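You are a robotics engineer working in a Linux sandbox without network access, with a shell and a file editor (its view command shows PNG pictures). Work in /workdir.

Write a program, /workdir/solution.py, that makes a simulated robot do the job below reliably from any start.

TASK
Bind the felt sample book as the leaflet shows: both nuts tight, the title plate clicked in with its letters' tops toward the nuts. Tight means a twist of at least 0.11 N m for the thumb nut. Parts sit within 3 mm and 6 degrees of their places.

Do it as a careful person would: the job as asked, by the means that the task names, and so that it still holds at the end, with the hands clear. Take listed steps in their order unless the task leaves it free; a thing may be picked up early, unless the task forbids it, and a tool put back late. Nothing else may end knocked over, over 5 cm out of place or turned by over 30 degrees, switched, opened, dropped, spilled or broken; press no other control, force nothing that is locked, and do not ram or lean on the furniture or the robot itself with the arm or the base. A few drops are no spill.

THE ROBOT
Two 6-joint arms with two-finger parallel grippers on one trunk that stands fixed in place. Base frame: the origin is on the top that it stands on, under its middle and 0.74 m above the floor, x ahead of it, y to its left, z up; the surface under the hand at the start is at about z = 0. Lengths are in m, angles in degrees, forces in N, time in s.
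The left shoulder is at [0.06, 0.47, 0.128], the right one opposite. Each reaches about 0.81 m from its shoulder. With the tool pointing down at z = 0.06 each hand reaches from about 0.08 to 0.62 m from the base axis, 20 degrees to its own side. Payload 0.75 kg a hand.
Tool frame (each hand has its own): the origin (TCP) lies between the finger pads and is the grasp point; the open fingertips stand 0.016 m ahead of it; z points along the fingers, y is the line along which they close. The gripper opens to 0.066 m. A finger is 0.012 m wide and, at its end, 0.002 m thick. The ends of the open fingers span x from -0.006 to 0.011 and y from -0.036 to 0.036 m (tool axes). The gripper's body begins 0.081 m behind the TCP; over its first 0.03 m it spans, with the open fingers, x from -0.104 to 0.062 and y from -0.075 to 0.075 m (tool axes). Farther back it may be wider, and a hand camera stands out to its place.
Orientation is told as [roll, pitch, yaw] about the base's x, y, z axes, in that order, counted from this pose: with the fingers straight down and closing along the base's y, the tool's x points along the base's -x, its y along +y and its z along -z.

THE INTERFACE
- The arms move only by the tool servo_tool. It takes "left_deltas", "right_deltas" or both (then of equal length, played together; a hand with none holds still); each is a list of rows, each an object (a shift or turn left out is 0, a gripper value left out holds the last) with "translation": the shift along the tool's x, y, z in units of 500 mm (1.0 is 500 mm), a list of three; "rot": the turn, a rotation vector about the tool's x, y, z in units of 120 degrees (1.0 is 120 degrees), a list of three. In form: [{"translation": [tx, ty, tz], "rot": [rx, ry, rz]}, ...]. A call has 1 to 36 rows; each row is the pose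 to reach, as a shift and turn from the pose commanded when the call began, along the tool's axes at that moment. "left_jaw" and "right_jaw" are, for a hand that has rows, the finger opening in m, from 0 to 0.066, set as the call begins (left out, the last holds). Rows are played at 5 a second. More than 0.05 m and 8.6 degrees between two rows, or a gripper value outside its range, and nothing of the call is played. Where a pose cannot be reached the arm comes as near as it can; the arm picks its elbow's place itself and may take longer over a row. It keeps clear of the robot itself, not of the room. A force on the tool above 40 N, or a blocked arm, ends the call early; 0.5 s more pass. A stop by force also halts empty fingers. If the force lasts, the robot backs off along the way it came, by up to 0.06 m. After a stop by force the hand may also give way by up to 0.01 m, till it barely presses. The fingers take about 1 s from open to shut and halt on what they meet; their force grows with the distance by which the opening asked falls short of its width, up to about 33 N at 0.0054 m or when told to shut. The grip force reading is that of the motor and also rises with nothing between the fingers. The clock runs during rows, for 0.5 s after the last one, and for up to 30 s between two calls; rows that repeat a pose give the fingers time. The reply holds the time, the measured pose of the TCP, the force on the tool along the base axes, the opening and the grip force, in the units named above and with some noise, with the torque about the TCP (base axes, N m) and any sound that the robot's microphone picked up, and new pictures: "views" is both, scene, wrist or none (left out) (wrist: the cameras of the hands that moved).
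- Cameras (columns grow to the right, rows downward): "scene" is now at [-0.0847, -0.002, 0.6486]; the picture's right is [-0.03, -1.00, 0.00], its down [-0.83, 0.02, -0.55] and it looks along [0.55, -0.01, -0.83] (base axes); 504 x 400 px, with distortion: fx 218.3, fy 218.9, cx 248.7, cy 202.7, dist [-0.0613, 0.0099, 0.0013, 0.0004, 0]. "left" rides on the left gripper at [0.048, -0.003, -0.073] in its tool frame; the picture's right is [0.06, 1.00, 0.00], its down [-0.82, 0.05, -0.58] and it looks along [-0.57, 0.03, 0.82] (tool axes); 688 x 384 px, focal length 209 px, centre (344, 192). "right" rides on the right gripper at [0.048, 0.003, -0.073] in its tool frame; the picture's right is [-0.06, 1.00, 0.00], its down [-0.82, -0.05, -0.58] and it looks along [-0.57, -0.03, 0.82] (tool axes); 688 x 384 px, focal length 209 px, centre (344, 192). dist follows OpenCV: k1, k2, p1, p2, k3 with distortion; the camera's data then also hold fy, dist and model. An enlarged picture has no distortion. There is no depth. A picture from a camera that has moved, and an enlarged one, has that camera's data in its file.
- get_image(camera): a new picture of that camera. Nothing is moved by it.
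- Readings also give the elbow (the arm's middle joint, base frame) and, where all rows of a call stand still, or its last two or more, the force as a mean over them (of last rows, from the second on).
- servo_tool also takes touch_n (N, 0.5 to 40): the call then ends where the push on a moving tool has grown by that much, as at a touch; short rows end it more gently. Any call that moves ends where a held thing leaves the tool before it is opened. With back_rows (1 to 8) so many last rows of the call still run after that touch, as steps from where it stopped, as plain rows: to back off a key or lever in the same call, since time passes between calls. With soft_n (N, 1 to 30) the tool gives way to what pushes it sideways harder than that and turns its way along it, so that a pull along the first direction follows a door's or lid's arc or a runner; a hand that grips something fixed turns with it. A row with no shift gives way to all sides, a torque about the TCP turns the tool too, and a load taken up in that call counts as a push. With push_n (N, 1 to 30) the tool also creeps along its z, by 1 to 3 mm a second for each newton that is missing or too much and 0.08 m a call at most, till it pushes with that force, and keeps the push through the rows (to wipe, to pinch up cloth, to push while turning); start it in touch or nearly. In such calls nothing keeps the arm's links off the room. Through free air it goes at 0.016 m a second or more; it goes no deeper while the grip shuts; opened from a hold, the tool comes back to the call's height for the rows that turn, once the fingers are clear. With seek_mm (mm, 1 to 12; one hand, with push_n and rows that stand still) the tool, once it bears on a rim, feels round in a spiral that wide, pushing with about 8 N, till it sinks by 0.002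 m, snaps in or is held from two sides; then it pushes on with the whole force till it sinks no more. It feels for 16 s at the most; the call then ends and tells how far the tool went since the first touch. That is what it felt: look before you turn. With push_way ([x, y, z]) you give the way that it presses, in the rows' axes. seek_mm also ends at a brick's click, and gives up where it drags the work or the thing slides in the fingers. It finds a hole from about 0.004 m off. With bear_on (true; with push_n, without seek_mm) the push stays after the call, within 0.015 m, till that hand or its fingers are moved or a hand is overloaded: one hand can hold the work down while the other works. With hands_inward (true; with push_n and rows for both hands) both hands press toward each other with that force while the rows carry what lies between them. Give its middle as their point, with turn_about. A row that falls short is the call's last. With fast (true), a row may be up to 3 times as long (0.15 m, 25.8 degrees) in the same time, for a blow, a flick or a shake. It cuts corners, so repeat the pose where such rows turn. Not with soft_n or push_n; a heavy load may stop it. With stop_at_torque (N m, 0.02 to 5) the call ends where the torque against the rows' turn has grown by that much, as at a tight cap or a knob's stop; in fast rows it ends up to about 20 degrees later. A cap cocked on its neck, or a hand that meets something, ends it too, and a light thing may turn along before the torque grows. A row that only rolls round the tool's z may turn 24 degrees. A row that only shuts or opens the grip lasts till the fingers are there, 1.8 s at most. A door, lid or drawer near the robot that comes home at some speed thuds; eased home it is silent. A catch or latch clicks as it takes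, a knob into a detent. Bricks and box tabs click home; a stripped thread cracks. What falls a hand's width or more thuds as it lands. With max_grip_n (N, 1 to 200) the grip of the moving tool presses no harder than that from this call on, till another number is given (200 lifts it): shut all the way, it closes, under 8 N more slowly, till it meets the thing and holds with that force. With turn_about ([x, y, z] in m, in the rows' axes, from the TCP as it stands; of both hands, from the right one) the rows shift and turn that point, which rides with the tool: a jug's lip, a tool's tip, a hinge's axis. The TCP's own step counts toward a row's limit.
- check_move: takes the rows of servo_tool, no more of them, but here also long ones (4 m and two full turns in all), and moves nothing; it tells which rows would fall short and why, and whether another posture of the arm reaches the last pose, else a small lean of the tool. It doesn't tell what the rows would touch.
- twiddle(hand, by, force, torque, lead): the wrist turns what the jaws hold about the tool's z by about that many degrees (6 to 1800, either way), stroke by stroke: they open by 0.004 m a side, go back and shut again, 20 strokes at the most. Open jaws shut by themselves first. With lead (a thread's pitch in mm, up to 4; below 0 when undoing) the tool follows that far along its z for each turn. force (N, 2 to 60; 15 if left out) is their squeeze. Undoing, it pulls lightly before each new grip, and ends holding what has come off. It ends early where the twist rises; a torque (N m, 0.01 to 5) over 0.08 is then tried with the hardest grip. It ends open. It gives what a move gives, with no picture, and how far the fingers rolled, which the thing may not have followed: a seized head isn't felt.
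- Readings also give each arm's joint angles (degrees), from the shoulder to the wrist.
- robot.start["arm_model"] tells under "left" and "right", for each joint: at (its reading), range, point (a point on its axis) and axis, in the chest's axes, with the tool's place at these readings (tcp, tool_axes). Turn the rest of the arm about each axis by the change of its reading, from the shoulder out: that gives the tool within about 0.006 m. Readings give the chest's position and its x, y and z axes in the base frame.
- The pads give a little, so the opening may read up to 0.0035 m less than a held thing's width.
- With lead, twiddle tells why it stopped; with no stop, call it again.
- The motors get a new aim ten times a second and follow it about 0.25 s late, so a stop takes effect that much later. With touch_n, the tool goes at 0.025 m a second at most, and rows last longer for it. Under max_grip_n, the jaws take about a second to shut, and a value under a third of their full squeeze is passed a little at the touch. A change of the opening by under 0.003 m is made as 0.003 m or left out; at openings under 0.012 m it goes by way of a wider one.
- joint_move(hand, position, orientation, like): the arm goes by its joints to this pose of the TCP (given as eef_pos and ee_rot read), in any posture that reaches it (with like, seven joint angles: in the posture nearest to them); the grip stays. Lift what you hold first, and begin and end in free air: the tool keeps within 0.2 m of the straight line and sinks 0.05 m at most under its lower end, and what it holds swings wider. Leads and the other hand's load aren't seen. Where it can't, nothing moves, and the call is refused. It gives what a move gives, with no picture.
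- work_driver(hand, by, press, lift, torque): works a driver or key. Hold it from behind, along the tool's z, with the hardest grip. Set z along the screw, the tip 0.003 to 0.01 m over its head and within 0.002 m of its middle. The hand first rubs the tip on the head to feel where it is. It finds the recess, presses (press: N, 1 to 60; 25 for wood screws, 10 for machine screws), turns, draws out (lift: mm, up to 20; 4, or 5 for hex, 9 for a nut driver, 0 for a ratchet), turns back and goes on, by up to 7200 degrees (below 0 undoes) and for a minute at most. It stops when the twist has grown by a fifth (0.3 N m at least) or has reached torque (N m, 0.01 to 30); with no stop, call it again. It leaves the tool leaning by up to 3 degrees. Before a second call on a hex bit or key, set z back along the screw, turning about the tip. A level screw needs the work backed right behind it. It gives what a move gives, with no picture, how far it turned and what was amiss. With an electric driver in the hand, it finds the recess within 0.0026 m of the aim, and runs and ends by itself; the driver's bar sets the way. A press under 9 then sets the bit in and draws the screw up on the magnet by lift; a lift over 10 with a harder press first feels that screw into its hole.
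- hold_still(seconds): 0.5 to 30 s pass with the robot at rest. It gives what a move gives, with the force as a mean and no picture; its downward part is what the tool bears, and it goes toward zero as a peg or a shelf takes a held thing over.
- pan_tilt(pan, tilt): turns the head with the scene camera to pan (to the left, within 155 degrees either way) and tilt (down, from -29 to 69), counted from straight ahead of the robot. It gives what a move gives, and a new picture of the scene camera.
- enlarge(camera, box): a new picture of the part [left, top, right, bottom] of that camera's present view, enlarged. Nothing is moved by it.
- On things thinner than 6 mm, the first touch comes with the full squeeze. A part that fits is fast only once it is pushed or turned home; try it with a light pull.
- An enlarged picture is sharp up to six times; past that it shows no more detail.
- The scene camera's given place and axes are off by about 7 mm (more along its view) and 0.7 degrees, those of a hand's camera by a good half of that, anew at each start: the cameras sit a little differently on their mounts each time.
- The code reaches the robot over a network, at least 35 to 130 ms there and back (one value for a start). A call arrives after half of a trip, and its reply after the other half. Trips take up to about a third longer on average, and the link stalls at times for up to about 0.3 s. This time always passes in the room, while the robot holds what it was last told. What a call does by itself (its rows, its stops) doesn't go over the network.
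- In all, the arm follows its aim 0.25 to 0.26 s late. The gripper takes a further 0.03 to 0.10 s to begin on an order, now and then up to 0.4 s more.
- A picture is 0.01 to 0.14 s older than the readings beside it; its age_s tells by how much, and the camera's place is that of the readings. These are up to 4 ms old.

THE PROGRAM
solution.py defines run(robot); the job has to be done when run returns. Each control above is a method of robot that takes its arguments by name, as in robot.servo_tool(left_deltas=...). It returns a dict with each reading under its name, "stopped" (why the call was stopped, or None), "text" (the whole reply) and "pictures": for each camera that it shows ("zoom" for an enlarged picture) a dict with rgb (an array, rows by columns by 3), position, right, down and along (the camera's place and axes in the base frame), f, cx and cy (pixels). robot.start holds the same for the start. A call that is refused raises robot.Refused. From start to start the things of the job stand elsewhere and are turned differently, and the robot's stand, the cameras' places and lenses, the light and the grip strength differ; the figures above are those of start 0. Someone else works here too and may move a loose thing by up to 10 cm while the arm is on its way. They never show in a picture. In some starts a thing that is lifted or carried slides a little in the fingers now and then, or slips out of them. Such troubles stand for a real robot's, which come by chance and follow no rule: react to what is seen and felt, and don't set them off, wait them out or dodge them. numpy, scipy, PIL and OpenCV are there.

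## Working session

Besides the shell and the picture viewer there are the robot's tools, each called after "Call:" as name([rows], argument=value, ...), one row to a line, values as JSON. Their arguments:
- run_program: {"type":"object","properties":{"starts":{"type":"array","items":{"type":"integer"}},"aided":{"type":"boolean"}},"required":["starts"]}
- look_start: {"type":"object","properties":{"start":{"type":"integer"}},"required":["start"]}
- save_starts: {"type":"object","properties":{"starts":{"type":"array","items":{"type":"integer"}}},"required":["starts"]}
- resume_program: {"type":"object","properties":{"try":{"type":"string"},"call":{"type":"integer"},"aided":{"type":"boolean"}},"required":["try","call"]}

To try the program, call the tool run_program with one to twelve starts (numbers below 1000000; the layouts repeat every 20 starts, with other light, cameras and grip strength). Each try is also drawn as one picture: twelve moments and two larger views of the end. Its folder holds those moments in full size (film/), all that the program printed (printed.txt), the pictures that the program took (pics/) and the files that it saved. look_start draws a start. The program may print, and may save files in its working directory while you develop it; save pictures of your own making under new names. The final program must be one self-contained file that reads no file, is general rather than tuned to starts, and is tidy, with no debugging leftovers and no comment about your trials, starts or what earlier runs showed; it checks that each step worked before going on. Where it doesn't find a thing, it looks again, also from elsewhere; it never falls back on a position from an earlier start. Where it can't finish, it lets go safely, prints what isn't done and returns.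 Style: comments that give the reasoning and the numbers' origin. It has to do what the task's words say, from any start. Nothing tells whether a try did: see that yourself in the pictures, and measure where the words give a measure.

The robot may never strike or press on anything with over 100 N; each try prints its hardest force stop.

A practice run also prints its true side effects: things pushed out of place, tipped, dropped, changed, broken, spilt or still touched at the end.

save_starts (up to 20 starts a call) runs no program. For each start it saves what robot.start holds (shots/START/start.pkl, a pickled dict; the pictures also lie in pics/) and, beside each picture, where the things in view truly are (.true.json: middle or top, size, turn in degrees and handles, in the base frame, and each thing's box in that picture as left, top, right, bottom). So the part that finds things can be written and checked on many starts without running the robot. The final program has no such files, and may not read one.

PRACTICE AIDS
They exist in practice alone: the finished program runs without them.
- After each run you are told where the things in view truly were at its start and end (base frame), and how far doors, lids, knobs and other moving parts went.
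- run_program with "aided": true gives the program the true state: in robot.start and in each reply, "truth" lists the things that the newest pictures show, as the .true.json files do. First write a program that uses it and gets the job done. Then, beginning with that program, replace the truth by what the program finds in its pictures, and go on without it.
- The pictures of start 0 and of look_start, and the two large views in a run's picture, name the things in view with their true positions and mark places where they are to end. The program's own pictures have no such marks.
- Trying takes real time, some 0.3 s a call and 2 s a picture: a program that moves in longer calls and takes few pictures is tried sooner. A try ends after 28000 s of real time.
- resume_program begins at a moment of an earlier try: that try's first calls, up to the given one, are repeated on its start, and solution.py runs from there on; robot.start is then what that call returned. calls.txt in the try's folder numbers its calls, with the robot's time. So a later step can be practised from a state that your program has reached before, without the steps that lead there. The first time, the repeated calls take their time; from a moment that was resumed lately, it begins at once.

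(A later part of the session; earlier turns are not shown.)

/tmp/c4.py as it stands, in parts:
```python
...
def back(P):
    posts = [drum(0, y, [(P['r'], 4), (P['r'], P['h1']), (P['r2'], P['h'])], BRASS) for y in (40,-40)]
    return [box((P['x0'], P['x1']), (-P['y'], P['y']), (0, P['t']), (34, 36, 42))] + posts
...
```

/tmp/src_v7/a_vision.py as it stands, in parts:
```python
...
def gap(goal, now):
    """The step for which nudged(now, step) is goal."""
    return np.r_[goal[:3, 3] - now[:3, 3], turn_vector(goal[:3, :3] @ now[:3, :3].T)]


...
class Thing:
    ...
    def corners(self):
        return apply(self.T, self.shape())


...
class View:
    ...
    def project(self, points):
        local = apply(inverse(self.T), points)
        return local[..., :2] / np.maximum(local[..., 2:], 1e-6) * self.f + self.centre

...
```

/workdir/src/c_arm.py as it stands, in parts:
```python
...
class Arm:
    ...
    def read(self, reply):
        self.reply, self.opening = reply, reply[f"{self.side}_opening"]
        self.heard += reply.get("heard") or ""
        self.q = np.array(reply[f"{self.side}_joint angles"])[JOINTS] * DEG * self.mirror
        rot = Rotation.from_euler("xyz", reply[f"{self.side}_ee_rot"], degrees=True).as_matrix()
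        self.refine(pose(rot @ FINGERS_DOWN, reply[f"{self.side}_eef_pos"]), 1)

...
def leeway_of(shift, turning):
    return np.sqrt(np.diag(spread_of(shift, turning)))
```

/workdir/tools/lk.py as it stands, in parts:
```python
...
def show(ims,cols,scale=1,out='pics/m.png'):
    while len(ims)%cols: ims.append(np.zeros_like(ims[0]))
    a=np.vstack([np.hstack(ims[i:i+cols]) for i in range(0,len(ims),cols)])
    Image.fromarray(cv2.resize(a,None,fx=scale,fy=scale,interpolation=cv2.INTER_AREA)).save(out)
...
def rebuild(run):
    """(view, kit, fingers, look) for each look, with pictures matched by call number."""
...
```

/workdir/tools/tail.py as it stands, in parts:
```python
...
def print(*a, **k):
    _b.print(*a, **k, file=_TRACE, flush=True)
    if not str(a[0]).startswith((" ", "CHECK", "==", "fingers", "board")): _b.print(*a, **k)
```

View /workdir/pics/m.png

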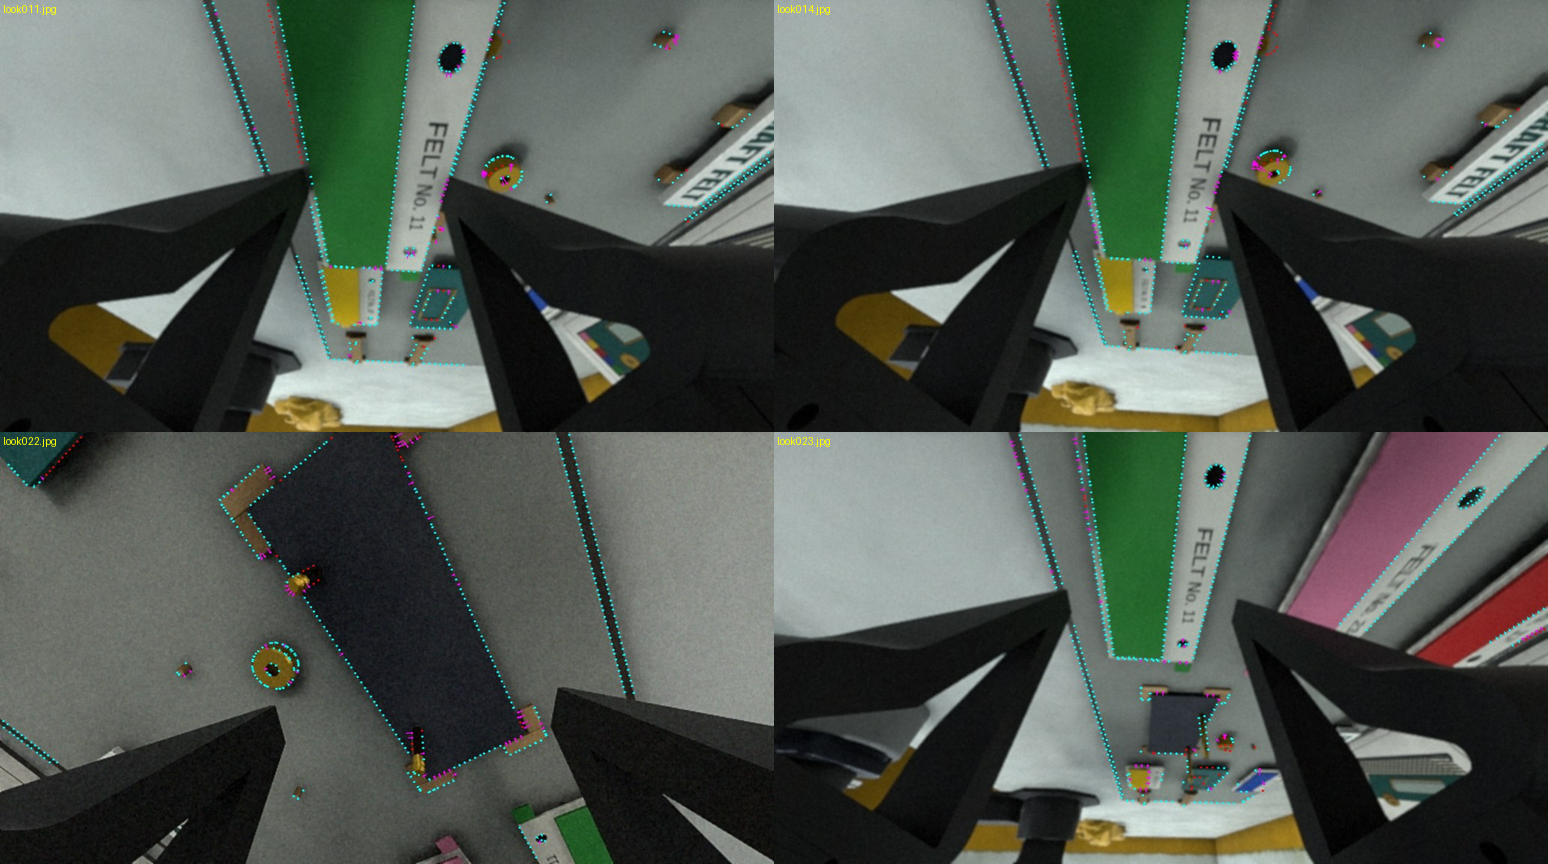

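```bash
cd /workdir && for d in runs/04[5-9]_* runs/050_*; do f=$d/trace.txt; [ -f $f ] || f=$d/printed.txt; if grep -q "== title plate" $f; then echo "## $d"; sed -n '/== title plate/,$p' $f | grep "engaged\|seen\|lies\|press\|title plate:" | cut -c1-130; fi; done | head -230
```

```text
## runs/046_start14
  look 99 call 739 right blur 1.2 met 0.86 of 442 back cover:0/0 title plate:63/67 thumb nut:0/0 thumb nut:75/87
   engaged [ 0.1  -0.23  0.99 -0.09  0.19  0.43] [0.3, 2.3, -0.9]
  look 100 call 748 right blur 0.6 met 0.84 of 439 back cover:0/0 title plate:33/64 thumb nut:0/0 thumb nut:79/98
   seen [ 0.3  -0.76  1.3   1.17  0.37  0.67] [0.3, 2.3, -0.9]
  lies False 0.89 [ 0.05  0.36  0.42  0.04 -0.01  0.05]
  press 6 [ 0.17 -0.1  -0.58  0.12 -0.13 -0.07] [1.0, 2.1, 15.1] None
  press 10 [-0.06 -0.34 -1.49  0.06 -0.08  0.03] [1.6, 4.2, 20.8] snap
  lies False 0.85 [ 0.06 -0.02 -0.04 -0.03 -0.06  0.21]
## runs/046_start17
  look 99 call 726 right blur 1.3 met 0.94 of 469 back cover:0/0 title plate:70/72 thumb nut:92/116 thumb nut:0/0
   engaged [-0.4  -0.08 -0.1  -0.13  0.46 -0.18] [-0.6, -1.1, -1.1]
  look 100 call 736 right blur 0.7 met 0.88 of 510 back cover:0/0 title plate:56/67 thumb nut:101/133 thumb nut:0/0
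   seen [ 0.06 -0.4   0.27  1.16 -0.13 -0.17] [-0.6, -1.1, -1.1]
  lies True 0.86 [ 0.02  0.43  0.56  0.01  0.01 -0.04]
  press 6 [ 0.26 -0.66 -0.46  0.21 -0.2   0.54] [-1.9, -2.7, 10.7] None
  press 10 [ 0.35 -0.67 -0.65  0.2  -0.2   0.54] [-2.2, -3.0, 15.8] None
  press 14 [ 0.34 -0.46 -1.57  0.2  -0.14  0.63] [0.2, 0.4, 20.2] snap
  lies True 0.84 [ 0.27 -0.08  0.21 -0.02  0.02 -0.15]
## runs/046_start18
  look 125 call 879 left blur 1.4 met 0.94 of 477 back cover:0/0 title plate:61/64 thumb nut:85/107 thumb nut:0/0
   engaged [-0.05 -0.59  0.74 -0.09  0.22  0.11] [0.9, -0.7, -2.0]
  look 126 call 895 left blur 0.7 met 0.82 of 493 back cover:0/0 title plate:32/62 thumb nut:89/112 thumb nut:0/0
   seen [-0.78 -1.17  2.26  0.81  0.2  -0.12] [0.9, -0.7, -2.0]
  lies True 0.77 [-0.01  0.   -0.06  0.    0.01 -0.07]
  press 6 [ 0.5  -0.77  0.29 -0.61 -0.13 -0.17] [0.4, -1.1, 11.6] None
  press 10 [ 0.48 -0.8   0.13 -0.63 -0.05 -0.14] [-0.7, 2.5, 16.4] None
  press 14 [ 0.36 -0.37 -0.72 -0.48 -0.04 -0.16] [0.7, -1.4, 22.9] snap
  lies True 0.78 [ 0.39 -0.4  -0.05 -0.01  0.15 -0.18]
## runs/046_start41
  look 109 call 876 right blur 1.4 met 0.87 of 508 back cover:0/0 title plate:62/63 thumb nut:91/121 thumb nut:0/0
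   engaged [ 0.17  0.19 -0.99 -0.57  0.21 -0.13] [-1.8, -2.1, -1.9]
  look 110 call 885 right blur 0.7 met 0.84 of 530 back cover:0/0 title plate:53/62 thumb nut:102/137 thumb nut:0/0
   seen [ 0.49 -0.22 -0.01 -0.85  1.16  0.02] [-1.8, -2.1, -1.9]
  lies True 0.84 [ 0.18  0.03  0.25 -0.01  0.03  0.04]
  press 6 [-0.27  1.46 -0.14  0.3   0.04  0.05] [0.3, 1.9, 14.1] None
  press 10 [-0.26  1.57 -0.25  0.34  0.02  0.05] [0.6, 3.9, 19.7] None
  press 14 [-0.17  1.44 -1.34  0.24  0.04  0.05] [1.9, 4.9, 25.8] snap
  lies True 0.81 [0.31 0.21 0.26 0.02 0.08 0.01]
## runs/046_start42
  look 130 call 1000 right blur 1.4 met 0.81 of 549 back cover:0/0 title plate:42/62 thumb nut:91/125 thumb nut:0/0
   engaged [-0.18  0.54 -0.13 -0.19 -0.   -0.01] [0.9, 1.3, -0.7]
  look 131 call 1006 right blur 0.8 met 0.83 of 547 back cover:0/0 title plate:54/62 thumb nut:107/139 thumb nut:0/0
   seen [ 0.45 -1.68  2.06 -1.64 -0.63 -0.03] [0.9, 1.3, -0.7]
  lies False 0.90 [ 0.3   0.01  0.05 -0.01  0.06 -0.04]
  press 6 [ 1.46  1.95  1.44  0.9  -0.35  0.12] [0.2, -0.9, 12.3] None
  press 10 [ 1.35  1.95  1.14  0.88 -0.34  0.23] [2.1, 3.5, 19.2] None
  press 14 [ 0.99  1.73  0.34  0.77 -0.39  0.27] [0.5, 1.0, 21.8] snap
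  lies True 0.84 [ 0.61  0.15  0.29 -0.01  0.13 -0.28]
## runs/046_start43
  look 97 call 663 right blur 1.6 met 0.92 of 530 back cover:0/0 title plate:55/57 thumb nut:99/124 thumb nut:0/0
   engaged [ 0.91  0.4  -1.13 -0.29  0.05 -0.24] [1.3, 3.6, -0.5]
  look 98 call 678 right blur 0.8 met 0.61 of 578 back cover:0/0 title plate:42/62 thumb nut:54/135 thumb nut:0/0
   seen [ 0.28  1.47  0.1  -2.78 -0.08 -0.48] [1.3, 3.6, -0.5]
  lies True 0.86 [ 0.09  0.2   0.46  0.03 -0.02  0.06]
  press 6 [ 0.18 -0.47 -0.27 -0.31 -0.24 -0.18] [-3.4, -6.3, 13.2] None
  press 10 [ 0.18 -0.61 -0.29 -0.39 -0.27 -0.16] [-2.1, -3.3, 18.7] None
  press 14 [ 0.58 -0.42 -1.39 -0.38 -0.29 -0.17] [-0.8, -1.7, 22.1] snap
  lies True 0.80 [0.21 0.03 0.05 0.01 0.05 0.01]
## runs/048_start70
  look 34 call 760 left blur 1.4 met 0.91 of 492 back cover:0/0 title plate:66/69 thumb nut:84/121 thumb nut:0/0
   engaged [-0.28  0.08 -0.84  0.4   0.32  0.11] [-0.8, 2.3, -0.4]
  look 35 call 767 left blur 0.7 met 0.76 of 521 back cover:0/0 title plate:61/65 thumb nut:21/133 thumb nut:0/0
   seen [ 0.46 -0.24  0.08  1.01  0.11  0.61] [-0.8, 2.3, -0.4]
  lies True 0.83 [ 0.23 -0.   -0.06 -0.01  0.06  0.02]
  press 6 [ 0.82 -1.15  0.71 -0.74 -0.24  0.13] [0.1, -1.1, 11.5] None
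  press 10 [ 0.74 -1.17  0.32 -0.84 -0.31  0.12] [-0.7, 1.8, 15.9] None
  press 14 [ 0.54 -1.02 -0.48 -0.71 -0.27  0.1 ] [1.4, -1.5, 21.4] snap
  lies True 0.82 [ 0.11 -0.47 -0.07 -0.03  0.1   0.12]
## runs/049_start104
  look 104 call 711 left blur 1.5 met 0.88 of 472 back cover:0/0 title plate:59/68 thumb nut:74/111 thumb nut:0/0
   engaged [-0.17 -0.73 -0.36  0.24  0.4   0.07] [0.3, 0.3, -0.9]
  look 105 call 718 left blur 0.9 met 0.85 of 490 back cover:0/0 title plate:35/62 thumb nut:83/122 thumb nut:0/0
   seen [-0.13 -1.56 -0.38 -0.69  0.59 -0.3 ] [0.3, 0.3, -0.9]
  lies True 0.82 [-0.24 -0.36  0.08 -0.02  0.04  0.37]
  press 6 [ 0.19 -0.31  0.58 -0.95 -0.55  0.07] [2.0, -4.7, 16.0] None
  press 10 [ 0.24 -0.2  -0.09 -1.25 -0.73  0.07] [0.5, -0.7, 16.0] None
  press 14 [ 0.57 -0.12 -0.58 -1.31 -0.86  0.06] [0.5, -0.6, 22.1] snap
  lies True 0.79 [ 0.03 -0.17 -0.28 -0.03  0.15  0.22]
## runs/049_start105
  look 96 call 717 right blur 1.1 met 0.92 of 386 back cover:0/0 title plate:51/62 thumb nut:50/57 thumb nut:0/0
   engaged [ 1.55  0.25  1.59  0.04 -0.29 -0.14] [-2.0, -3.2, -1.8]
   engaged [ 0.69  0.98 -0.68 -0.14  0.08 -0.01] [-0.7, -1.2, -1.8]
  look 97 call 722 right blur 0.6 met 0.88 of 415 back cover:0/0 title plate:44/61 thumb nut:74/97 thumb nut:0/0
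   seen [ 1.03 -0.37  0.74 -1.11  0.03  0.16] [-0.7, -1.2, -1.8]
  lies True 0.84 [0.25 0.35 0.38 0.02 0.03 0.08]
  press 6 [0.84 1.31 0.04 0.02 0.06 0.  ] [-1.3, -2.0, 10.4] None
  press 10 [ 0.71  1.29 -0.25 -0.03  0.13 -0.01] [-1.7, -3.1, 15.2] None
  press 14 [ 0.41  1.68 -1.45  0.01  0.12  0.01] [0.5, 1.6, 21.1] snap
  lies True 0.79 [ 0.17  0.01 -0.21  0.02  0.04  0.05]
## runs/049_start107
title plate: it is not where it was
  look 111 call 796 right blur 1.3 met 0.83 of 557 back cover:0/0 title plate:48/65 thumb nut:0/0 thumb nut:92/149
   engaged [ 0.24  0.17 -1.73 -0.41  0.4  -0.08] [0.6, 1.8, -1.5]
  look 112 call 804 right blur 0.7 met 0.79 of 540 back cover:0/0 title plate:41/58 thumb nut:0/0 thumb nut:99/160
   seen [ 1.01 -0.06 -0.23 -3.08  0.46  0.31] [0.6, 1.8, -1.5]
  lies True 0.85 [ 0.06 -0.18 -0.23 -0.03  0.    0.  ]
  press 6 [-0.33 -0.    0.09 -0.01  0.34  0.04] [-0.8, -0.4, 15.6] None
  press 10 [-0.43 -0.13 -0.2  -0.06  0.36  0.05] [-0.3, 0.4, 19.6] None
  press 14 [-0.63 -0.03 -1.   -0.09  0.37  0.06] [1.6, 2.3, 24.9] None
  press 18 [-0.95 -0.38 -1.2  -0.17  0.45  0.16] [-2.2, -2.9, 28.4] None
  press 22 [-0.97 -0.38 -1.4  -0.16  0.49  0.15] [4.4, 8.4, 38.9] None
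title plate: it does not click
  look 120 call 840 right blur 0.8 met 0.89 of 514 back cover:0/0 title plate:65/70 thumb nut:0/0 thumb nut:93/139
   engaged [-0.04 -0.7  -0.8  -0.79  0.41  0.11] [3.6, 6.5, 0.2]
  look 121 call 849 right blur 0.7 met 0.85 of 527 back cover:0/0 title plate:49/64 thumb nut:0/0 thumb nut:98/152
   seen [ 0.08 -0.85 -0.65 -1.29  0.38  0.07] [3.6, 6.5, 0.2]
  lies True 0.83 [-0.13 -0.34  0.04 -0.05 -0.04  0.05]
  press 6 [-0.37  0.4  -0.11 -0.03  0.07 -0.17] [-0.9, 0.0, 13.3] None
  press 10 [-0.47  0.29 -0.5  -0.07  0.09 -0.17] [-1.3, -0.8, 18.4] None
  press 14 [-0.58 -0.06 -0.58 -0.21  0.18 -0.18] [-2.8, -5.3, 21.7] None
  press 18 [-0.68 -0.08 -0.88 -0.25  0.19 -0.18] [1.1, 1.0, 30.2] None
  press 22 [-0.68 -0.08 -1.09 -0.27  0.21 -0.13] [0.5, 1.8, 34.5] None
title plate: it does not click
title plate: it is not where it was
  look 134 call 898 right blur 0.6 met 0.92 of 505 back cover:0/0 title plate:67/68 thumb nut:0/0 thumb nut:101/140
   engaged [ 0.16  0.89 -1.52 -0.4   0.56 -0.06] [1.2, 1.2, 2.6]
  look 135 call 905 right blur 0.6 met 0.88 of 529 back cover:0/0 title plate:47/52 thumb nut:0/0 thumb nut:104/156
   seen [ 0.09  0.45 -1.11  0.15  0.16 -0.04] [1.2, 1.2, 2.6]
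  lies True 0.83 [-0.01  0.36  0.6   0.03  0.    0.19]
  press 6 [ 0.32  0.4  -0.91 -0.14 -0.05  0.08] [-1.0, -2.2, 14.4] None
  press 10 [ 0.22  0.38 -1.11 -0.18 -0.05  0.09] [-1.2, -2.1, 18.7] None
  press 14 [ 0.4   0.58 -2.01 -0.18 -0.07  0.09] [-0.8, -0.7, 24.0] snap
  lies True 0.81 [-0.09  0.1   0.01  0.02 -0.    0.35]
## runs/049_start108
  look 95 call 642 right blur 1.4 met 0.91 of 517 back cover:0/0 title plate:59/62 thumb nut:0/0 thumb nut:96/136
   engaged [-0.29  0.21 -1.13 -0.33  0.43 -0.05] [-0.2, 0.9, -1.3]
  look 96 call 651 right blur 0.7 met 0.81 of 508 back cover:0/0 title plate:24/49 thumb nut:0/0 thumb nut:96/153
   seen [ 0.01  0.59 -0.86 -0.43  0.47 -0.34] [-0.2, 0.9, -1.3]
  lies False 0.80 [ 0.28  0.27  0.34  0.01  0.1  -0.08]
  press 6 [-0.04  1.03 -0.96 -0.06  0.06  0.01] [-2.0, -3.5, 10.2] None
  press 10 [ 0.06  0.93 -1.17 -0.09  0.07  0.  ] [-1.1, -0.1, 18.1] None
  press 14 [ 0.05  1.56 -2.47 -0.02  0.06  0.11] [0.1, 2.3, 22.1] snap
  lies False 0.77 [ 0.41 -0.22 -0.18 -0.02  0.15 -0.05]
## runs/049_start109
  look 95 call 645 right blur 1.4 met 0.91 of 531 back cover:0/0 title plate:61/61 thumb nut:92/139 thumb nut:0/0
   engaged [-0.03 -0.61  0.74 -0.15 -0.05  0.07] [-1.3, -2.3, -1.2]
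  look 96 call 657 right blur 0.7 met 0.83 of 533 back cover:0/0 title plate:49/66 thumb nut:94/154 thumb nut:0/0
   seen [-0.18 -0.66  0.63  0.05  0.37  0.47] [-1.3, -2.3, -1.2]
  lies False 0.84 [-0.04 -0.1   0.08 -0.02 -0.02 -0.08]
  press 6 [ 0.2   0.96  0.23  0.76 -0.32  0.15] [2.3, 5.2, 15.2] None
  press 10 [ 0.17  0.84 -0.07  0.75 -0.28  0.14] [0.3, 0.2, 17.2] None
  press 14 [ 0.81  2.49 -0.9   1.19 -0.53  0.22] [1.7, 5.3, 17.5] snap
  lies True 0.79 [0.21 0.   0.02 0.   0.05 0.04]
## runs/049_start111
  look 114 call 951 left blur 1.5 met 0.89 of 503 back cover:0/0 title plate:66/66 thumb nut:0/0 thumb nut:85/123
   engaged [ 1.39  0.63  0.92  0.13 -0.   -0.34] [-0.8, 0.6, -1.6]
  look 115 call 979 left blur 0.9 met 0.83 of 502 back cover:0/0 title plate:50/71 thumb nut:0/0 thumb nut:83/131
   seen [ 0.44 -0.07  1.89  0.31 -0.42 -0.29] [-0.8, 0.6, -1.6]
  lies True 0.84 [ 0.29 -0.01  0.13  0.01  0.03 -0.25]
  press 6 [ 0.58  1.27  0.58 -0.24 -0.32 -0.49] [2.2, -6.7, 14.3] None
  press 10 [ 0.59  1.48  0.38 -0.19 -0.34 -0.5 ] [0.7, -1.4, 16.9] None
  press 14 [ 0.8   1.2  -0.43 -0.16 -0.66 -0.6 ] [1.5, -5.8, 22.0] snap
  lies True 0.81 [ 0.31 -0.6   0.28 -0.02  0.14 -0.4 ]
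## runs/049_start119
  look 106 call 742 right blur 1.5 met 0.89 of 517 back cover:0/0 title plate:63/64 thumb nut:0/0 thumb nut:89/139
   engaged [-0.73  1.14 -0.5  -0.19 -0.02  0.3 ] [-2.5, -2.6, -1.6]
  look 107 call 753 right blur 0.8 met 0.85 of 510 back cover:0/0 title plate:53/61 thumb nut:0/0 thumb nut:93/150
   seen [ 0.15 -0.53 -0.06  0.53 -0.29  0.  ] [-2.5, -2.6, -1.6]
  lies True 0.80 [ 0.08  0.28  0.39  0.02  0.08 -0.05]
  press 6 [-0.57 -0.89 -0.86  0.08 -0.09  0.15] [1.0, 1.8, 12.9] None
  press 10 [-0.39 -0.74 -0.96 -0.03 -0.08  0.21] [-1.5, -2.7, 16.2] None
  press 14 [-0.47 -0.43 -1.66 -0.02 -0.12  0.23] [1.2, 2.8, 22.0] snap
  lies True 0.77 [ 0.03 -0.23 -0.33 -0.01  0.06  0.03]
## runs/050_start121
  look 106 call 788 right blur 1.4 met 0.83 of 559 back cover:0/0 title plate:55/57 thumb nut:92/141 thumb nut:0/0
   engaged [-0.07 -0.05  1.74 -0.09 -0.01  0.2 ] [-0.7, 0.6, -2.0]
   engaged [-0.47 -0.29 -0.24 -0.28  0.24  0.17] [-1.4, -1.8, -0.9]
  look 107 call 794 right blur 0.8 met 0.79 of 566 back cover:0/0 title plate:53/60 thumb nut:101/158 thumb nut:0/0
   seen [-0.45 -0.91  0.04 -0.21  0.39  0.31] [-1.4, -1.8, -0.9]
  lies True 0.83 [-0.01  0.01  0.08  0.01  0.04 -0.04]
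  press 6 [ 0.12 -0.26 -0.13 -0.2  -0.07  0.03] [1.1, 6.0, 16.2] None
  press 10 [ 0.12 -0.08 -0.14 -0.15 -0.09  0.03] [1.8, 3.6, 20.5] None
  press 14 [-0.07  0.07 -1.32 -0.07 -0.03  0.06] [1.3, 4.2, 25.3] snap
  lies True 0.81 [ 0.2  -0.14 -0.11 -0.01  0.05  0.09]
## runs/050_start123
  look 99 call 683 right blur 1.5 met 0.88 of 553 back cover:0/0 title plate:51/54 thumb nut:100/147 thumb nut:0/0
   engaged [-0.49 -0.4  -0.86 -0.49  0.3  -0.16] [-0.2, -0.5, -0.5]
  look 100 call 689 right blur 0.8 met 0.85 of 555 back cover:0/0 title plate:59/60 thumb nut:117/162 thumb nut:0/0
   seen [ 0.43 -0.14 -0.44 -1.06  0.27 -0.52] [-0.2, -0.5, -0.5]
  lies True 0.84 [ 0.09  0.02  0.07 -0.    0.03  0.  ]
  press 6 [-0.52  1.06 -0.1   0.52 -0.32  0.1 ] [-0.6, -2.8, 13.9] None
  press 10 [-0.62  0.97 -0.2   0.5  -0.31  0.11] [-0.1, 0.8, 19.2] None
  press 14 [-0.64  0.64 -0.82  0.43 -0.23  0.03] [1.9, 4.5, 24.3] snap
  lies True 0.77 [-0.01  0.06  0.04 -0.01 -0.06  0.43]
## runs/050_start130
  look 123 call 790 left blur 1.5 met 0.88 of 483 back cover:0/0 title plate:55/68 thumb nut:78/111 thumb nut:0/0
   engaged [-0.46  0.78  0.36  0.31  0.42  0.05] [0.5, -1.0, -1.3]
  look 124 call 794 left blur 0.8 met 0.76 of 526 back cover:0/2 title plate:43/71 thumb nut:81/124 thumb nut:0/0
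   seen [-0.67  1.5   0.56  2.02  0.29  0.1 ] [0.5, -1.0, -1.3]
  lies True 0.82 [-0.25  0.09 -0.06  0.04 -0.08  0.28]
  press 6 [ 0.62 -0.7   0.52 -0.88 -0.13  0.13] [-1.0, 0.7, 13.4] None
  press 10 [ 0.59 -0.69  0.32 -0.93 -0.04  0.07] [0.4, 0.2, 19.3] None
  press 14 [ 0.62 -0.73 -0.08 -0.98 -0.08  0.06] [1.8, -3.1, 26.0] None
  press 18 [ 0.5  -0.83 -0.08 -1.02  0.   -0.01] [-0.4, 1.1, 26.4] None
  press 22 [ 0.59 -0.94 -0.18 -1.07 -0.01 -0.  ] [0.6, -1.7, 33.1] None
title plate: it does not click
title plate: it is not where it was
title plate: it is not where it was
title plate: it is not where it was
  look 145 call 868 left blur 0.8 met 0.91 of 481 back cover:0/0 title plate:63/67 thumb nut:81/114 thumb nut:0/0
   engaged [ 0.04 -0.13 -0.5   0.41  0.39 -0.15] [-2.7, 3.7, -1.5]
  look 146 call 888 left blur 0.9 met 0.89 of 493 back cover:0/0 title plate:49/53 thumb nut:84/128 thumb nut:0/0
   seen [-0.45  0.56 -1.12  0.96  0.52 -0.05] [-2.7, 3.7, -1.5]
  lies True 0.83 [-0.17  0.2  -0.14  0.04 -0.03 -0.02]
  press 6 [ 0.65 -1.52  1.27 -0.3   0.02 -0.19] [0.3, -0.4, 12.5] None
  press 10 [ 0.75 -1.51  0.87 -0.29  0.02 -0.19] [-1.0, 0.2, 18.4] None
  press 14 [ 0.75 -1.42  0.67 -0.28  0.01 -0.24] [0.1, 0.3, 20.8] None
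  press 18 [ 0.91 -3.51 -0.12 -0.69 -0.2  -0.29] [-1.0, -0.2, 24.2] snap
  lies True 0.79 [ 0.07 -0.32 -0.19 -0.02  0.04 -0.3 ]
## runs/050_start133
  look 137 call 985 right blur 1.2 met 0.91 of 470 back cover:0/0 title plate:58/63 thumb nut:0/0 thumb nut:80/106
   engaged [ 0.12  0.31 -0.86 -0.27  0.24  0.14] [-0.8, -0.9, -0.8]
  look 138 call 991 right blur 0.6 met 0.82 of 520 back cover:0/0 title plate:45/66 thumb nut:0/0 thumb nut:103/151
   seen [ 1.15 -0.72  0.19 -0.85  1.22  1.24] [-0.8, -0.9, -0.8]
  lies False 0.80 [0.22 0.15 0.26 0.02 0.04 0.03]
  press 6 [ 0.15  1.02  0.22  0.04 -0.08  0.02] [1.4, 1.9, 15.7] None
  press 10 [ 0.14  1.12  0.02  0.04 -0.08  0.02] [0.6, 2.0, 20.5] None
  press 14 [ 0.02  0.8  -0.98 -0.05 -0.01  0.02] [-0.4, -1.4, 23.9] snap
  lies True 0.78 [ 0.44 -0.02 -0.   -0.01  0.14 -0.12]
## runs/050_start136
  look 96 call 687 right blur 1.4 met 0.89 of 542 back cover:0/0 title plate:59/63 thumb nut:0/0 thumb nut:96/146
   engaged [-0.18 -0.25 -0.41 -0.54  0.18 -0.08] [2.3, 2.1, -0.4]
  look 97 call 692 right blur 0.7 met 0.83 of 548 back cover:0/0 title plate:51/55 thumb nut:0/0 thumb nut:96/159
   seen [ 0.31 -0.63 -0.09  0.51 -0.02 -0.13] [2.3, 2.1, -0.4]
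  lies True 0.87 [ 0.17  0.32  0.58 -0.01  0.12 -0.04]
  press 6 [ 0.55  0.72 -1.09  0.03 -0.75  0.27] [1.8, 2.5, 15.1] None
  press 10 [ 0.48  0.69 -1.07 -0.04 -0.94  0.34] [-1.0, -2.8, 17.5] None
  press 14 [ 0.27  0.67 -2.29 -0.13 -0.92  0.35] [3.0, 3.6, 21.4] snap
  lies True 0.82 [ 0.34 -0.18  0.06 -0.02  0.08 -0.2 ]
```

```bash
cd /workdir && sed -n '/title plate: it does not click/,$p' runs/050_start130/trace.txt | head -60 | cut -c1-170
```

```text
title plate: it does not click
  look 126 call 815 left blur 0.9 met 0.92 of 473 back cover:26/28 thumb nut:33/33 thumb nut:14/20
  candidate [300.1   44.21  20.  ] 5.946373
  look 127 call 817 left blur 1.4 met 0.82 of 658 back cover:37/46 thumb nut:71/106 thumb nut:47/66
  ways [(69, 1), (69, 1), (68, 4), (67, 4), (63, 4), (58, 8), (56, 12), (56, 14)] [294.03  55.56  52.16]
  look 128 call 819 left blur 2.8 met 0.73 of 493 back cover:3/3 thumb nut:69/87 thumb nut:48/58
  ways [(96, 7), (95, 7), (93, 0), (88, 7), (87, 7), (76, 10), (62, 11)] [292.96  55.6   50.45]
  look 129 call 821 left blur 1.7 met 0.79 of 705 back cover:30/87 thumb nut:62/85 thumb nut:41/58
  look 130 call 823 left blur 1.9 met 0.79 of 721 back cover:17/19 thumb nut:95/139 thumb nut:0/24
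title plate: it is not where it was
  look 131 call 828 left blur 0.7 met 0.89 of 454 back cover:13/13 thumb nut:36/37 thumb nut:10/16
  candidate [300.22  44.1   20.  ] 5.986936
  look 132 call 830 left blur 1.3 met 0.83 of 655 back cover:37/46 thumb nut:73/106 thumb nut:48/67
  ways [(94, 1), (90, 1), (70, 4), (70, 0), (69, 0), (68, 0), (67, 4), (67, 4)] [294.18  55.32  51.73]
  look 133 call 832 left blur 1.0 met 0.85 of 631 back cover:37/87 thumb nut:61/86 thumb nut:46/56
  look 134 call 834 left blur 1.6 met 0.80 of 742 back cover:13/15 thumb nut:97/142 thumb nut:2/28
title plate: it is not where it was
  look 135 call 839 left blur 0.7 met 0.90 of 460 back cover:13/13 thumb nut:36/36 thumb nut:13/20
  candidate [300.   42.9  20. ] 5.9948564
  look 136 call 841 left blur 1.3 met 0.80 of 657 back cover:26/33 thumb nut:72/107 thumb nut:47/67
  ways [(91, 10), (85, 11), (84, 10), (83, 10), (79, 5), (70, 0), (68, 3), (67, 3)] [293.88  55.24  51.77]
  look 137 call 843 left blur 1.1 met 0.83 of 632 back cover:33/87 thumb nut:64/88 thumb nut:37/52
  look 138 call 845 left blur 1.8 met 0.79 of 738 back cover:16/17 thumb nut:92/142 thumb nut:2/26
title plate: it is not where it was
  look 139 call 850 left blur 0.7 met 0.91 of 459 back cover:15/15 thumb nut:37/37 thumb nut:12/18
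  candidate [301.48  44.06  20.  ] 6.0915794
  look 140 call 852 left blur 1.3 met 0.82 of 641 back cover:22/28 thumb nut:76/109 thumb nut:48/67
  ways [(101, 0), (95, 1), (94, 1), (92, 10), (91, 9), (89, 8), (88, 10), (81, 6)] [295.45  55.08  47.08]
  look 141 call 854 left blur 2.8 met 0.72 of 480 back cover:3/3 thumb nut:56/83 thumb nut:54/61
  ways [(130, 0), (127, 8), (126, 8), (121, 7), (121, 7), (117, 8), (113, 10), (111, 3)] [295.72  57.03  46.86]
  look 142 call 856 left blur 1.7 met 0.77 of 709 back cover:18/87 thumb nut:64/88 thumb nut:38/55
  look 143 call 858 left blur 1.9 met 0.80 of 724 back cover:1/16 thumb nut:98/146 thumb nut:0/24
  ink 0.48318526 0.86818117
  look 144 call 860 left blur 0.9 met 0.94 of 475 back cover:0/0 thumb nut:49/70 thumb nut:8/13
  shut 0.0186 [   0.08   -4.51    5.14 1000.  ]
  look 145 call 868 left blur 0.8 met 0.91 of 481 back cover:0/0 title plate:63/67 thumb nut:81/114 thumb nut:0/0
   back moved [-0.15 -0.08  0.01  0.03 -0.   -0.27] grip [-1.3   0.83  1.49 -0.58  1.71 -0.52]
   beside [ 0.5  -0.06 16.97  1.99 -0.23  1.02] [0.7, -0.4, -1.9]
   aligned [-0.39  0.05  3.02  0.15  0.25 -0.15] [1.8, -2.3, 0.0]
   engaged [ 0.04 -0.13 -0.5   0.41  0.39 -0.15] [-2.7, 3.7, -1.5]
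  look 146 call 888 left blur 0.9 met 0.89 of 493 back cover:0/0 title plate:49/53 thumb nut:84/128 thumb nut:0/0
   back moved [-0.03 -0.01  0.01  0.01 -0.01 -0.04] grip [-0.51  0.2   0.46  0.01  0.37 -0.06]
   seen [-0.45  0.56 -1.12  0.96  0.52 -0.05] [-2.7, 3.7, -1.5]
  look 147 call 891 left blur 0.8 met 0.92 of 530 back cover:0/0 thumb nut:74/104 thumb nut:7/10
  lies True 0.83 [-0.17  0.2  -0.14  0.04 -0.03 -0.02]
  press 6 [ 0.65 -1.52  1.27 -0.3   0.02 -0.19] [0.3, -0.4, 12.5] None
  press 10 [ 0.75 -1.51  0.87 -0.29  0.02 -0.19] [-1.0, 0.2, 18.4] None
  press 14 [ 0.75 -1.42  0.67 -0.28  0.01 -0.24] [0.1, 0.3, 20.8] None
  press 18 [ 0.91 -3.51 -0.12 -0.69 -0.2  -0.29] [-1.0, -0.2, 24.2] snap
  look 148 call 902 left blur 1.4 met 0.88 of 681 back cover:1/31 thumb nut:81/108 thumb nut:38/55
  lies True 0.79 [ 0.07 -0.32 -0.19 -0.02  0.04 -0.3 ]
CHECKPOINT 902 title plate
The book is bound.
real 1258 cpu 118
```

```bash
cd /workdir && python - <<'E'
exec(open('/workdir/tools/lk.py').read())
get,L=rebuild('050_start130')
ims=[]
for i in (125,127,128,130,143,148):
    v,kit,fg,l=get(i)
    im=np.clip(v.rgb*1.4,0,255).astype('u1')
    p=kit.plate
    if p.T is not None:
        c=v.project(p.corners()); 
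        for q in c: cv2.circle(im,tuple(np.round(q).astype(int)),2,(255,0,0),-1)
        print(i,gap(p.T,kit.back.T@p.seat)/leeway_of(1,1))
    ims.append(im)
show(ims,2,1.0)
E
```

```text
125 [0. 0. 0. 0. 0. 0.]
130 [  -1.8     2.4     3.81   -8.98    2.84 -179.4 ]
143 [ -0.89   2.65   2.25  -0.26   0.3  179.11]
148 [0. 0. 0. 0. 0. 0.]
```

View /workdir/pics/m.png

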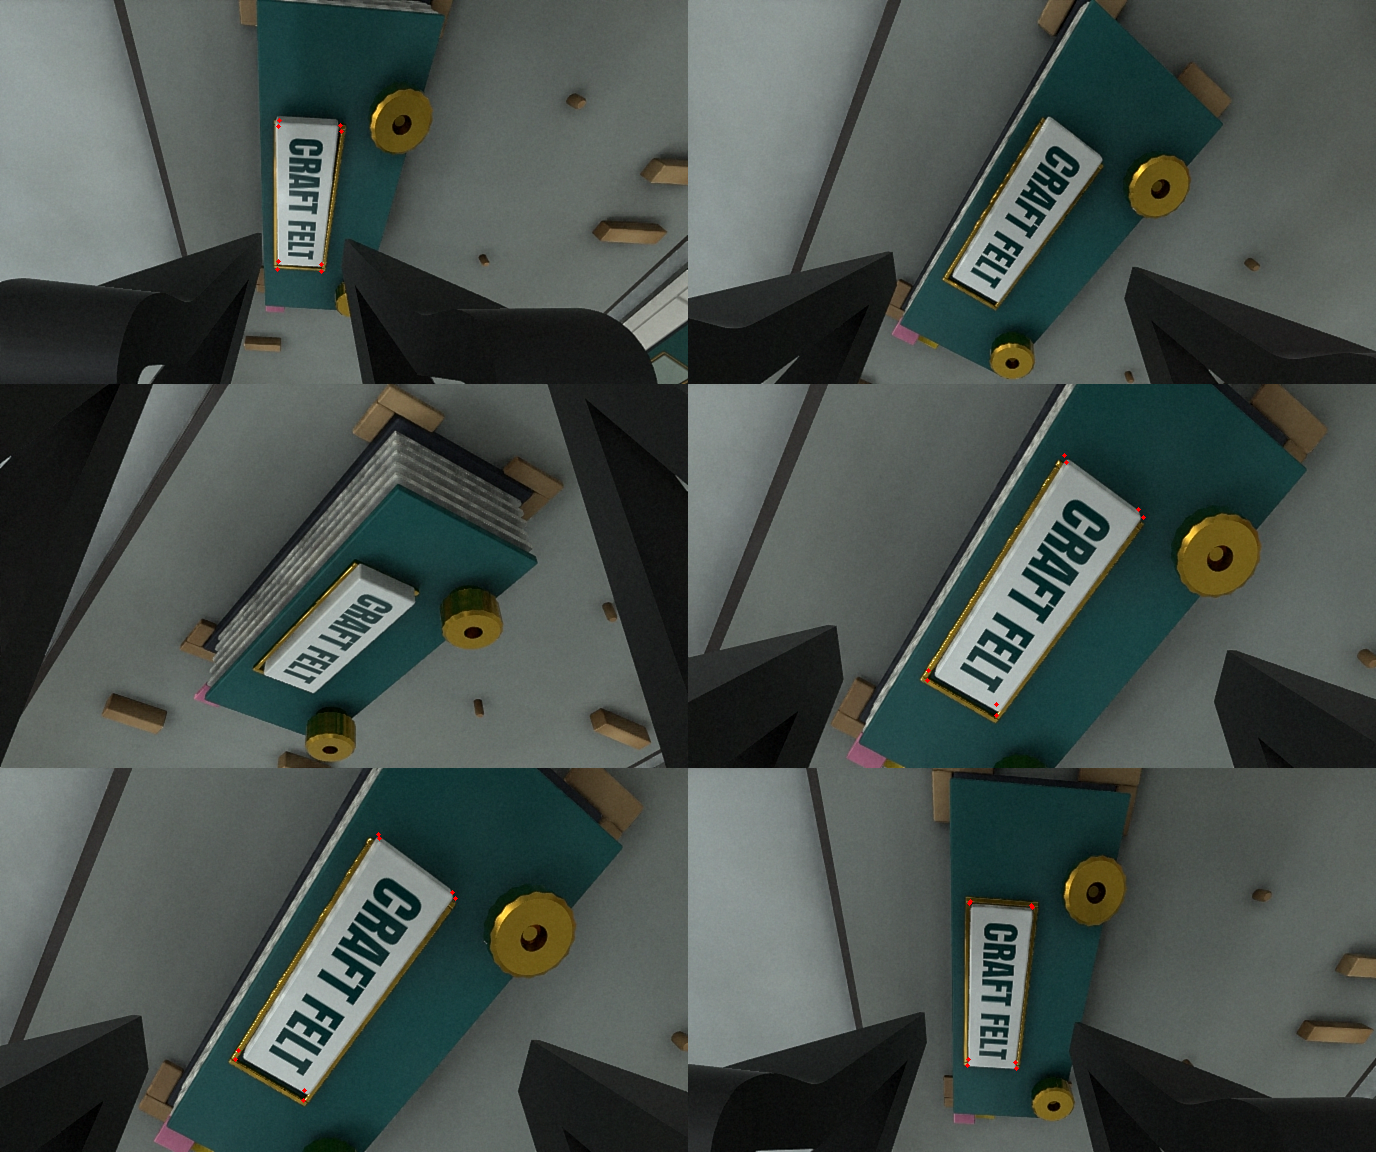

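```bash
cd /workdir && ls runs/050_start130 | grep -v "^look\|^state" ; grep -h "^board" runs/04[5-9]_*/{trace,printed}.txt runs/05*/trace.txt 2>/dev/null | awk '{print $NF}' | sort -n | tr '\n' ' ' | cut -c1-1500; echo; for d in runs/0[3-5]*; do f=$d/trace.txt; [ -f $f ] || f=$d/printed.txt; grep -q DROPPED $f && continue; awk -v d=$d '/^== /{name=$0; first=1; next} /shut/{first=0} /not where it was/{ if(first) {print d, name; first=0} }' $f; done | awk '{$1=""; print}' | sort | uniq -c
```

```text
calls.txt
film
film.png
log.pkl
pics
printed.txt
solution.py
trace.txt
0.5978788 0.61139524 0.6114569 0.6114912 0.6116199 0.61365974 0.6270897 0.6273555 0.6305422 0.6362579 0.63698834 0.6371364 0.6371661 0.6408694 0.64121115 0.647432 0.65582657 0.65583926 0.65608555 0.6585047 0.6638507 0.6641794 0.6641921 0.6643531 0.66675043 0.6667746 0.66678125 0.6696157 0.670034 0.67005736 0.6772292 0.67993826 0.6822504 0.6837041 0.6904752 0.7092714 0.7092825 0.70930254 0.7162754 0.71744496 0.7174577 0.717472 

      1  == green
      2  == spacer 5
      1  == thumb nut
      2  == title plate
```

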